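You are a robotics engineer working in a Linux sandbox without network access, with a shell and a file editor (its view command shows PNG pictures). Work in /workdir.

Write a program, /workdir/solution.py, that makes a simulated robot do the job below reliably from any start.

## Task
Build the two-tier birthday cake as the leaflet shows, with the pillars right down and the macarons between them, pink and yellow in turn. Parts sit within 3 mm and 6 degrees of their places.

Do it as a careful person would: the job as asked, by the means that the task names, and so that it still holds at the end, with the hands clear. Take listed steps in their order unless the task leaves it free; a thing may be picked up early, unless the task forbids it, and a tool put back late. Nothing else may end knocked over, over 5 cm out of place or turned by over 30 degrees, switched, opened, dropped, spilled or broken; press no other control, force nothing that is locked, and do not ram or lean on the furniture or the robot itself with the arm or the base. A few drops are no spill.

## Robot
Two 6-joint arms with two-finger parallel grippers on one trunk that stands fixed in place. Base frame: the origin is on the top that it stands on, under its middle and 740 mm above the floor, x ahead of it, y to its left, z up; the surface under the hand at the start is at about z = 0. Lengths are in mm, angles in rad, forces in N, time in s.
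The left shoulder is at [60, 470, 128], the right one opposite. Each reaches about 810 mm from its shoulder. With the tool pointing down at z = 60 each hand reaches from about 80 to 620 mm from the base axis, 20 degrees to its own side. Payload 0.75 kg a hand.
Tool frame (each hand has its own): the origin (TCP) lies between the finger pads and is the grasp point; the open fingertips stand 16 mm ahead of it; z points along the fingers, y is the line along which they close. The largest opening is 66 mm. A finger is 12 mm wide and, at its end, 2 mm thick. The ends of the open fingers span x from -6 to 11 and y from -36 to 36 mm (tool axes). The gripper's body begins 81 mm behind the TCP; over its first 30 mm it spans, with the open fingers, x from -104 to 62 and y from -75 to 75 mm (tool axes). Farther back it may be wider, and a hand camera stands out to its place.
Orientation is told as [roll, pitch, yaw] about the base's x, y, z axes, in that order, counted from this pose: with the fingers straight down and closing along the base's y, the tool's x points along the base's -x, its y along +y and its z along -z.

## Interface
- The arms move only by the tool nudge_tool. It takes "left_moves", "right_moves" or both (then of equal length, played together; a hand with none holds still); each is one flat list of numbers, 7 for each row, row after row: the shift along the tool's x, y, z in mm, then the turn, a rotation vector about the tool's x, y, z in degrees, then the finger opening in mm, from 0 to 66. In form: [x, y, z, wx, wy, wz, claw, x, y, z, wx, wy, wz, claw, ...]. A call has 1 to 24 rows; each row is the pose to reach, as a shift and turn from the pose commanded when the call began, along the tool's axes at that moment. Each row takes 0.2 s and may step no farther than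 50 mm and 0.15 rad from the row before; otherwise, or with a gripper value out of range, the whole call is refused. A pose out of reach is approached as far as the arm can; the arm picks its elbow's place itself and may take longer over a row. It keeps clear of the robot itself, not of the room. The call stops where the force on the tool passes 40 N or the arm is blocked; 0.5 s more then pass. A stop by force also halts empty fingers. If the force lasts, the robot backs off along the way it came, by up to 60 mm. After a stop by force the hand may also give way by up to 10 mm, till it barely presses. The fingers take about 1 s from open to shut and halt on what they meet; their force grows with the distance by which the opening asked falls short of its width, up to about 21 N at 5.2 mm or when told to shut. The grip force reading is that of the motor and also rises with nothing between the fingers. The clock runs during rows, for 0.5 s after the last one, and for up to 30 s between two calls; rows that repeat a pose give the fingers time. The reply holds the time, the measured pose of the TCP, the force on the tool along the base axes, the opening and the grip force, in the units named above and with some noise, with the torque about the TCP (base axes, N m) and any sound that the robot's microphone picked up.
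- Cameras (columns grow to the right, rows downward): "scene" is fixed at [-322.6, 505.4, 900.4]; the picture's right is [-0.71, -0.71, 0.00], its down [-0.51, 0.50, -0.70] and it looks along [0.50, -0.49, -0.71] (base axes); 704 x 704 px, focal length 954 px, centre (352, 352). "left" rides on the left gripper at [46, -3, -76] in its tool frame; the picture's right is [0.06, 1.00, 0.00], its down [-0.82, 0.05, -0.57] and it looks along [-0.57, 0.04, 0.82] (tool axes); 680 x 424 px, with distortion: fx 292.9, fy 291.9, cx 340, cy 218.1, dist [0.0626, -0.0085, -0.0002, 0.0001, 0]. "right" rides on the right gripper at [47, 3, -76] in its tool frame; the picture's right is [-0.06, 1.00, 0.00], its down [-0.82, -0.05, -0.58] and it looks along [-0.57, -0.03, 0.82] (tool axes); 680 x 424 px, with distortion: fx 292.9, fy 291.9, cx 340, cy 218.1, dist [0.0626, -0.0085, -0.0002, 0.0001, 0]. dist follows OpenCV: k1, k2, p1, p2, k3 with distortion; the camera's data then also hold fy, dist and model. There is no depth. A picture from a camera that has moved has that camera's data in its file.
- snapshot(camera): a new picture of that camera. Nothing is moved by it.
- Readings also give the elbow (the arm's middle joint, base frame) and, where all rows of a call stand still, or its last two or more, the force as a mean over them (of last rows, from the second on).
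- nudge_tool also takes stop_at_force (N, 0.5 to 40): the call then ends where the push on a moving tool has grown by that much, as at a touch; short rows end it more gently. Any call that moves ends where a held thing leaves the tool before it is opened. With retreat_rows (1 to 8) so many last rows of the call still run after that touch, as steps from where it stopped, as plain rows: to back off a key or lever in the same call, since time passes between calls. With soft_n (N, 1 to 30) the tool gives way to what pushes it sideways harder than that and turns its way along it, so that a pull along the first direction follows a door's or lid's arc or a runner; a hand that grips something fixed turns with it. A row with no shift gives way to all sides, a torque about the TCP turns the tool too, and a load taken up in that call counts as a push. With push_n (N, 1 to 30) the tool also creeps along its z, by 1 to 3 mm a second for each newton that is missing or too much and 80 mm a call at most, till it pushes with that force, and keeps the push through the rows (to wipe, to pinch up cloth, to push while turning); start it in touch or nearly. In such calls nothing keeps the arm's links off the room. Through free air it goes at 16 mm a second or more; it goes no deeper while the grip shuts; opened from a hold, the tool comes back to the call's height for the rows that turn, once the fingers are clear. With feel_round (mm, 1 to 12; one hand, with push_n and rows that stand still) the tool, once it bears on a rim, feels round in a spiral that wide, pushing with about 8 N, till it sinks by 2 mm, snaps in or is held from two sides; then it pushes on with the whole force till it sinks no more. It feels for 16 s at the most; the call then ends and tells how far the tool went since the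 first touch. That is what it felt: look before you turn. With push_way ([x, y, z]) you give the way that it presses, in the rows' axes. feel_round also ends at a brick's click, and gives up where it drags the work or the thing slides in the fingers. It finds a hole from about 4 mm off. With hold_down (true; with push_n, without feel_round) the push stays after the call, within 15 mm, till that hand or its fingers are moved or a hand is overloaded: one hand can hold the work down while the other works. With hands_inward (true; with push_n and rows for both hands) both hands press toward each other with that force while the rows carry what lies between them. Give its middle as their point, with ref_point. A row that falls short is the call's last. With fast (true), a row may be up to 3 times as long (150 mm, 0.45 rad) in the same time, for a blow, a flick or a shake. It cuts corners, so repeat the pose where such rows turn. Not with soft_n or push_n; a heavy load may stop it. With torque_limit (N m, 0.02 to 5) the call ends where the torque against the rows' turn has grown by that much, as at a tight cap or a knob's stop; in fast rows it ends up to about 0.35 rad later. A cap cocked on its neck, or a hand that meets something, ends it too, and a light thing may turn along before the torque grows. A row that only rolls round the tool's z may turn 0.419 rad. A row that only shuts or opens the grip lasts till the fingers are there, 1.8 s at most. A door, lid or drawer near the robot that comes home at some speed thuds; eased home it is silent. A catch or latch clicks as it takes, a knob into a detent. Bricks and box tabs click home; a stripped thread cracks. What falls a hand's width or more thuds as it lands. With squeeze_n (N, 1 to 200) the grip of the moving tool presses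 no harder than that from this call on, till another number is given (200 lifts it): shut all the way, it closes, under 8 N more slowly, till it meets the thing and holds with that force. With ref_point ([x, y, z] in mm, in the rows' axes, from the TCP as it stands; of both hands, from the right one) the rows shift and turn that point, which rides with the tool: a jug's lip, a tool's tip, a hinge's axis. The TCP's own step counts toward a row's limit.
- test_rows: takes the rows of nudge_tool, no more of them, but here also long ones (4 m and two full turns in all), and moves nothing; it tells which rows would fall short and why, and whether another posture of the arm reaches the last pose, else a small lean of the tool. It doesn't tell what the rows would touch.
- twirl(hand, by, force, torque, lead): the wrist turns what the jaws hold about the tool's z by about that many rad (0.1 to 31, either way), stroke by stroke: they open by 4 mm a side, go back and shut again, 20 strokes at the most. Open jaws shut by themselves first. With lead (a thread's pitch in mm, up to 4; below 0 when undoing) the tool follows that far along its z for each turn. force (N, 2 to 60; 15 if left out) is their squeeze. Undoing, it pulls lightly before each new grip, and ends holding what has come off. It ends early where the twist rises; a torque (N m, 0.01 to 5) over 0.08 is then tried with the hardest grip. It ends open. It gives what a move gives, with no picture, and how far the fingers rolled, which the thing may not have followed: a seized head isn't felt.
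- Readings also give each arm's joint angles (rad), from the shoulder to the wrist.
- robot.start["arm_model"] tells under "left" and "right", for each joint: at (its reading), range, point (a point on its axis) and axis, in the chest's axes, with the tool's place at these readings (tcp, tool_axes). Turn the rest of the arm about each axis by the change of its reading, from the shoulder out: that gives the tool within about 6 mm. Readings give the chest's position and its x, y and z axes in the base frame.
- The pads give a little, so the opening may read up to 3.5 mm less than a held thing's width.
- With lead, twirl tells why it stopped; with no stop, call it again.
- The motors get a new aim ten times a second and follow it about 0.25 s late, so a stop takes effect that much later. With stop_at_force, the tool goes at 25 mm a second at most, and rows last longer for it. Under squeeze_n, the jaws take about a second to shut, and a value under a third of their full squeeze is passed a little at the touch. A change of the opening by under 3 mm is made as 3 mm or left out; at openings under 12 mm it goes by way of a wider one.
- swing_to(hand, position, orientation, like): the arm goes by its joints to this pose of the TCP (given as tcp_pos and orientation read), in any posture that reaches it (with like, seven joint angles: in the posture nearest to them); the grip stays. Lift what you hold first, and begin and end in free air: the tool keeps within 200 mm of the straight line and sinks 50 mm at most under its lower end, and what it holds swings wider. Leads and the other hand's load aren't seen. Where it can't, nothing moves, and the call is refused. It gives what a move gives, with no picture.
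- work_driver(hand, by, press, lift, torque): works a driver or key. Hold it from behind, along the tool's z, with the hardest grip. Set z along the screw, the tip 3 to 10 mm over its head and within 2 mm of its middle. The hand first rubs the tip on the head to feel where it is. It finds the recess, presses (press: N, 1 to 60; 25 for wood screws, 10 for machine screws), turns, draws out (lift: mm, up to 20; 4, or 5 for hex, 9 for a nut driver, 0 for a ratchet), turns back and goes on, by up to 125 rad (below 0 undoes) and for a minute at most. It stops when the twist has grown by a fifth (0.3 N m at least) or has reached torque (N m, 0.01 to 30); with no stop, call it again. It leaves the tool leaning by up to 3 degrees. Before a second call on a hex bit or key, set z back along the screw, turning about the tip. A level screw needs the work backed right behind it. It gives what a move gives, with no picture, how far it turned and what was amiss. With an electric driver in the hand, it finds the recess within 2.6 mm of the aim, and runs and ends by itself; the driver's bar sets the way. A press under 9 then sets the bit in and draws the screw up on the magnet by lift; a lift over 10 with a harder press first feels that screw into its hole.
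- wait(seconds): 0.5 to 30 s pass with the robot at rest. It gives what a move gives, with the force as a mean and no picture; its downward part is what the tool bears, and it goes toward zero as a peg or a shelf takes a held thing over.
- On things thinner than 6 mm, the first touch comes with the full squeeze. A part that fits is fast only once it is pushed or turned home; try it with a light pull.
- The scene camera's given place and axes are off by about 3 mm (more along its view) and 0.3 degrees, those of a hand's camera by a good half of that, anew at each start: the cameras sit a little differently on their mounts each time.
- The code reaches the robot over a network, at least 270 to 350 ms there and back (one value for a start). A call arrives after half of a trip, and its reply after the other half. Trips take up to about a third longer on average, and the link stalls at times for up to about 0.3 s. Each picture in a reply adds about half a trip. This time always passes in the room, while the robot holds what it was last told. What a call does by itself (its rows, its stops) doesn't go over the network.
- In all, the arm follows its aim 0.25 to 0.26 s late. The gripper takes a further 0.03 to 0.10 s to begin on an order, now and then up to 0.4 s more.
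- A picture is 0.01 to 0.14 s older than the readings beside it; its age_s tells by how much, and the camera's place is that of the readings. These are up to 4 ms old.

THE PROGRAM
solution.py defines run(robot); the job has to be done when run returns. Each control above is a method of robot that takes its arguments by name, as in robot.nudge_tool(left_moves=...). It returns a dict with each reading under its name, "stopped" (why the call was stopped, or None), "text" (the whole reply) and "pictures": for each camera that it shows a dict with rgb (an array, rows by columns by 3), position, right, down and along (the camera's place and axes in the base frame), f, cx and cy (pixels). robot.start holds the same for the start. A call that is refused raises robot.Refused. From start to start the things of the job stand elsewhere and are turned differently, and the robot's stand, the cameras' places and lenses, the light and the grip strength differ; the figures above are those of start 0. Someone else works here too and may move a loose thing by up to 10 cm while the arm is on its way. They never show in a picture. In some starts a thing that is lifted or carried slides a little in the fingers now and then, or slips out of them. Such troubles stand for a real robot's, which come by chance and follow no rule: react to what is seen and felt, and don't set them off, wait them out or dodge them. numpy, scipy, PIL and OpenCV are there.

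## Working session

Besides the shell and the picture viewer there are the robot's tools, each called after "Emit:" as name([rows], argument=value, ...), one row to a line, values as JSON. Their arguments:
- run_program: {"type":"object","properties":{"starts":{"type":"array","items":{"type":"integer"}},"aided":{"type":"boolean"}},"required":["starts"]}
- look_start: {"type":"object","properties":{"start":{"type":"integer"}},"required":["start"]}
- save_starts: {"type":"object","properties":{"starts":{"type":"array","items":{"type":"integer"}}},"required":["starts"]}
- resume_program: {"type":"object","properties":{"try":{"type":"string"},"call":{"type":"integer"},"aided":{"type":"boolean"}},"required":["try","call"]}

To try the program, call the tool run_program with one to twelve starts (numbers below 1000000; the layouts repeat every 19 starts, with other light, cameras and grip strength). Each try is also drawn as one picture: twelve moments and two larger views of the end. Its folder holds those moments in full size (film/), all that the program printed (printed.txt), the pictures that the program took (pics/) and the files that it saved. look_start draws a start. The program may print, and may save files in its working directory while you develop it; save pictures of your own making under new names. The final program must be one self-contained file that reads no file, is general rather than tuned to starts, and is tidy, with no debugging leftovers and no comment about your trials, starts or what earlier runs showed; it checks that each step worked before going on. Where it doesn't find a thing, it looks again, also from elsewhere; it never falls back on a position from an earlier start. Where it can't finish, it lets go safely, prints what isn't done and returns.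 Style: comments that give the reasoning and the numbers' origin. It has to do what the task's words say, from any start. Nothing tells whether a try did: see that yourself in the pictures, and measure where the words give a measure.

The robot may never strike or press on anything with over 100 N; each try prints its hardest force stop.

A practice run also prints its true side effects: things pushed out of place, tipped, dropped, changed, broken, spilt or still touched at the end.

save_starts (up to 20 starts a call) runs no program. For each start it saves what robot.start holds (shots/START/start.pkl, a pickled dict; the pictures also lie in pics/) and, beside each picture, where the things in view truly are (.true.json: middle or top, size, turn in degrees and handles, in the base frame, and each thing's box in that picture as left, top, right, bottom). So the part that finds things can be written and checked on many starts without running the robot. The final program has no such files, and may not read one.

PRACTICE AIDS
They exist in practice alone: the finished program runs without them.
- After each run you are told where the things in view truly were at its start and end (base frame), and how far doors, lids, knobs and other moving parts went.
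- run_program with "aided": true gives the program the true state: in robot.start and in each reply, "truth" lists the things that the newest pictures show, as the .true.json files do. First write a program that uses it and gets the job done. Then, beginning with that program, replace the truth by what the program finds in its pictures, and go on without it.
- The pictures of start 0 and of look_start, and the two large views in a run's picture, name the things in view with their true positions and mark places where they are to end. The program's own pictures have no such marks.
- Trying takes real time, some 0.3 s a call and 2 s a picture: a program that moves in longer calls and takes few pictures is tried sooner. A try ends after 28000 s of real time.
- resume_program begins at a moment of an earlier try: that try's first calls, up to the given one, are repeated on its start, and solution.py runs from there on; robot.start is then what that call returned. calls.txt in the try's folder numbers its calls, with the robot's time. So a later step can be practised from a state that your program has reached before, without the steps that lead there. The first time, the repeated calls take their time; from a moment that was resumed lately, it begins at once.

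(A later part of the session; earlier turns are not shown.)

```bash
cd /workdir && grep -h -A2 "^PICK" runs/01[0-2]*/dbg.txt runs/02[1-4]*/dbg.txt | grep -v "fit0" | cut -c1-150 | head -20; grep -h "held" runs/0[12]*/dbg.txt | cut -c1-110 | tail -22; grep -h "aim\|lowered\|seated" runs/012*/dbg.txt runs/02[2-4]*/dbg.txt | sed 's/\[array.*)\] TRUE/TRUE/' | cut -c1-200 | tail -32
```

```text
PICK pillar left [-0.  0. 78.] lean 30 call 31 59.9
--
PICK pillar left [-0.  0. 78.] lean 30 call 56 97.5
--
PICK pillar left [ 0.  0. 78.] lean 30 call 80 134.3
--
PICK pillar left [ 0. -0. 78.] lean 30 call 111 176.9
--
PICK pink macaron left [-0.23 -0.4  13.74] lean 15 call 142 219.4
--
PICK pink macaron left [-0.23 -0.4  13.74] lean 15 call 142 220.1
--
PICK yellow macaron left [-0.53 -1.97 14.26] lean 42 call 167 258.1
--
PICK yellow macaron right [-1.44 -1.44 14.26] lean 42 call 167 259.3
--
PICK yellow macaron right [ 0.   0.  12.6] lean -0 call 194 306.2
--
PICK pink macaron right [ 0.  -0.  12.6] lean -0 call 220 350.0
--
   held [ 1.35  1.79 -0.06] [-2.14  1.62  0.03] gap 35.0 TRUE [138.0, -255.0, 36.0] tilt 0 yaw -123.0 est-true
   held [ 0.78 -0.84 -0.46] [ 0.3  -0.24 -0.06] gap 35.0 TRUE [209.0, -200.0, 35.0] tilt 0 yaw -115.0 est-true
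   held [ 0.43 -0.29 -0.61] [1.84 0.88 0.17] gap 34.8 TRUE [268.0, -365.0, 37.0] tilt 0 yaw -86.0 est-true [ 1
   held [ 1.09 -0.9  -2.93] [ 2.95  2.27 -0.82] 0.1921951851566517 gap 12.0 TRUE [316.0, -213.0, 110.0] tilt 5
   held [-1.23 -0.99  1.58] [ 0.   -0.48 -0.65] 0.30471980661717757 gap 8.5 TRUE [312.0, -213.0, 117.0] tilt 2
   held [ 2.16  2.43 -1.05] [ 1.18 -0.67  0.28] gap 5.5 TRUE [434.0, 283.0, 29.0] tilt 92 yaw -87.0 est-true [
   held [-1.82  5.17  2.04] [ 2.63  0.54 -0.25] gap 8.5 TRUE [291.0, 344.0, 92.0] tilt 0 yaw -90.0 est-true [4
up6      t 416.2 gap 11.2 gf 3.3 squash 0.092 (0.80) tip r 52.7 z 2.7 dip 19.4 [315.0, -212.0, 70.0] tilt 0.3 
up30     t 89.8 gap 22.3 gf 0.1 squash 0.014 (0.78) tip r 131.1 z 11.8 dip 7.2 [357.0, -112.0, 49.0] tilt 25.9
up30     t 93.4 gap 20.7 gf 0.0 squash -0.007 (0.77) tip r 116.0 z 1.4 dip 7.1 [402.0, -250.0, 55.0] tilt 31.8
up30     t 86.2 gap 21.2 gf 0.1 squash 0.009 (0.79) tip r 114.4 z 0.2 dip 6.7 [313.0, -108.0, 57.0] tilt 31.2 
    raise Trouble(f"the {arm.side} arm was held up on its way")
<run_path>.Trouble: the right arm was held up on its way
up       t 84.1 gap 10.8 gf 2.9 squash 0.079 (0.82) tip r 51.0 z 5.1 dip 14.9 [391.0, -313.0, 72.0] tilt 5.1 F
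down     t 113.5 gap 10.6 gf 1.0 squash 0.216 (0.84) tip r 50.4 z 7.4 dip 10.6 [389.0, -310.0, 72.0] tilt 6.7 
up       t 87.7 gap 10.1 gf 0.6 squash 0.069 (0.81) tip r 49.4 z 3.7 dip 19.8 [381.0, -315.0, 72.0] tilt -0.7 
down     t 118.0 gap 7.0 gf 20.7 squash 0.250 (0.77) tip r 49.3 z 11.4 dip 9.8 [377.0, -306.0, 75.0] tilt 6.7 
up       t 132.4 gap 10.0 gf 0.0 squash 0.157 (0.66) tip r 49.3 z 4.3 dip 19.9 [329.0, -174.0, 71.0] tilt -0.6
up       t 141.0 gap 12.0 gf 10.2 squash 0.279 (0.76) tip r 50.0 z 13.7 dip 1.9 [325.0, -170.0, 92.0] tilt 10.
down     t 164.6 gap 9.6 gf 2.7 squash 0.170 (0.77) tip r 50.4 z 12.0 dip 10.6 [324.0, -167.0, 75.0] tilt 6.3 
up       t 87.7 gap 10.6 gf 1.2 squash 0.054 (0.74) tip r 49.7 z 4.1 dip 19.6 [329.0, -261.0, 70.0] tilt 0.2 F
down     t 118.6 gap 11.0 gf 0.5 squash 0.211 (0.76) tip r 50.8 z 9.3 dip 10.3 [326.0, -259.0, 73.0] tilt 7.4 
   aim 0 [ 3.94 12.68  0.67] agree 0.54 0.95 slip [-0.33 -0.19 -0.63] [-0.42  0.37  0.02] TRUE [403.0, 23.0, 93.0] tilt 2 yaw 4.0 est-true [3.6 0.5 0.2]
   aim 1 [0.38 4.65 0.94] agree 0.47 0.88 slip [ 0.4  -0.03  0.49] [ 0.24 -0.88 -0.02] TRUE [399.0, 22.0, 84.0] tilt 3 yaw 3.0 est-true [3.1 0.7 1.1]
   lowered 0.5 [-1.05  0.95  0.82] [-1.7 -3.5 -1.3] TRUE [398.0, 24.0, 81.0] tilt 2 yaw 3.0 est-true [ 3.5 -0.1  0.8]
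   seated [1.56 0.52 0.51] agree 0.88 0.88 [70.98  1.18 70.52] TRUE [398.0, 24.0, 81.0] tilt 0 yaw 4.0 est-true [3.7 0.5 0. ]
   aim 0 [2.23 7.99 0.99] agree 0.81 0.84 slip [ 0.13 -0.15 -3.38] [-0.39 -0.45  0.08] TRUE [257.0, 14.0, 89.0] tilt 1 yaw -8.0 est-true [ 3.  -0.2 -0.5]
   aim 1 [0.1  4.96 0.71] agree 0.75 0.83 slip [ 0.03 -0.02  0.5 ] [ 0.62 -0.19  0.13] TRUE [257.0, 15.0, 85.0] tilt 1 yaw -9.0 est-true [3.1 0.7 0.5]
   lowered 0.5 [ 0.64 -1.05 -0.44] [-0.2 -2.6 -1.7] TRUE [258.0, 15.0, 81.0] tilt 1 yaw -9.0 est-true [ 2.8 -0.2 -0.4]
   seated [1.41 0.31 0.72] agree 0.99 0.89 [-70.98  -0.98  70.31] TRUE [258.0, 15.0, 81.0] tilt 0 yaw -9.0 est-true [ 3.6 -0.3 -0.2]
   aim 0 [ 1.17 15.92  0.97] agree 0.84 0.96 slip [ 0.07 -0.17  0.47] [ 0.62  0.55 -0.  ] TRUE [336.0, -51.0, 93.0] tilt 2 yaw -120.0 est-true [ 0.5 -0.4  3.4]
   aim 1 [1.69 5.31 1.87] agree 0.89 0.98 slip [-0.11  0.17  0.15] [ 1.41  0.74 -0.06] TRUE [335.0, -51.0, 84.0] tilt 2 yaw -119.0 est-true [ 1.8 -0.   1.8]
   aim 2 [0.15 2.97 0.72] agree 0.88 0.92 slip [-0.04  0.16 -0.03] [0.61 0.13 0.08] TRUE [334.0, -52.0, 81.0] tilt 4 yaw -119.0 est-true [1.5 0.3 2.5]
   lowered 0.5 [1.2  0.08 2.02] [-3.5 -6.8 -0.2] TRUE [335.0, -52.0, 80.0] tilt 5 yaw -120.0 est-true [1.6 0.5 3. ]
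   seated [2.56 1.19 2.14] agree 0.91 0.96 [  2.31 -70.9   71.19] TRUE [335.0, -51.0, 81.0] tilt 0 yaw -120.0 est-true [2.9 0.6 0.7]
   aim 0 [1.66 9.05 0.6 ] agree 0.78 0.78 slip [1.08 0.87 0.07] [-0.16 -0.22  0.19] TRUE [327.0, 20.0, 158.0] tilt 1 yaw -86.0 est-true [3.9 1.4 0.1]
   aim 1 [0.34 3.5  0.13] agree 0.82 0.78 slip [-0.59 -0.27  0.51] [-0.12 -0.3   0.1 ] TRUE [329.0, 19.0, 152.0] tilt 1 yaw -87.0 est-true [2.8 1.6 0.5]
   lowered 5.0 [ 0.75 -0.39 -0.8 ] [ 0.4 -1.4  0.5] TRUE [330.0, 18.0, 145.0] tilt 1 yaw -87.0 est-true [2.9 1.9 0. ]
   lowered 0.5 [ 0.15 -1.07 -0.81] [0.6 5.7 0.7] TRUE [329.0, 18.0, 141.0] tilt 2 yaw -87.0 est-true [ 3.3  1.1 -0.4]
   seated [ 0.46 -1.21  0.4 ] agree 0.49 0.77 [ -0.44  -0.13 120.79] TRUE [329.0, 18.0, 141.0] tilt 1 yaw -87.0 est-true [ 4.1  2.6 -1.2]
   aim 0 [393.57  97.58  67.63] agree 0.85 0.70 slip [-0.27  1.45 -0.35] [ 0.73  0.33 -0.08] TRUE [222.0, 349.0, 285.0] tilt 67 yaw 57.0 est-true [-1.4  0.4  2.4]
   aim 1 [1.51 3.7  0.84] agree 0.86 0.56 slip [ 0.07 -0.86  0.06] [-0.61 -0.08 -2.57] TRUE [331.0, 14.0, 228.0] tilt 1 yaw 91.0 est-true [1.1 2.1 0.5]
   aim 2 [0.92 3.83 0.25] agree 0.85 0.57 slip [0.01 0.14 0.04] [ 0.05 -0.01 -0.59] TRUE [331.0, 15.0, 228.0] tilt 1 yaw 93.0 est-true [0.5 2.  0.6]
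   lowered 19.0 [-0.33  0.05 -0.56] [ 1.1 -1.9  1.1] TRUE [329.0, 15.0, 221.0] tilt 1 yaw 93.0 est-true [1.4 1.4 0.2]
   lowered 0.5 [-0.29  0.95  0.77] [-4.5  1.4  0.6] TRUE [329.0, 16.0, 204.0] tilt 1 yaw 93.0 est-true [1.4 1.4 0.1]
   seated [ 4.01 -2.08  4.01] agree 0.89 0.45 [-1.38  3.76 21.92] TRUE [325.0, 16.0, 199.0] tilt 4 yaw 91.0 est-true [1.3 1.3 1.6]
```

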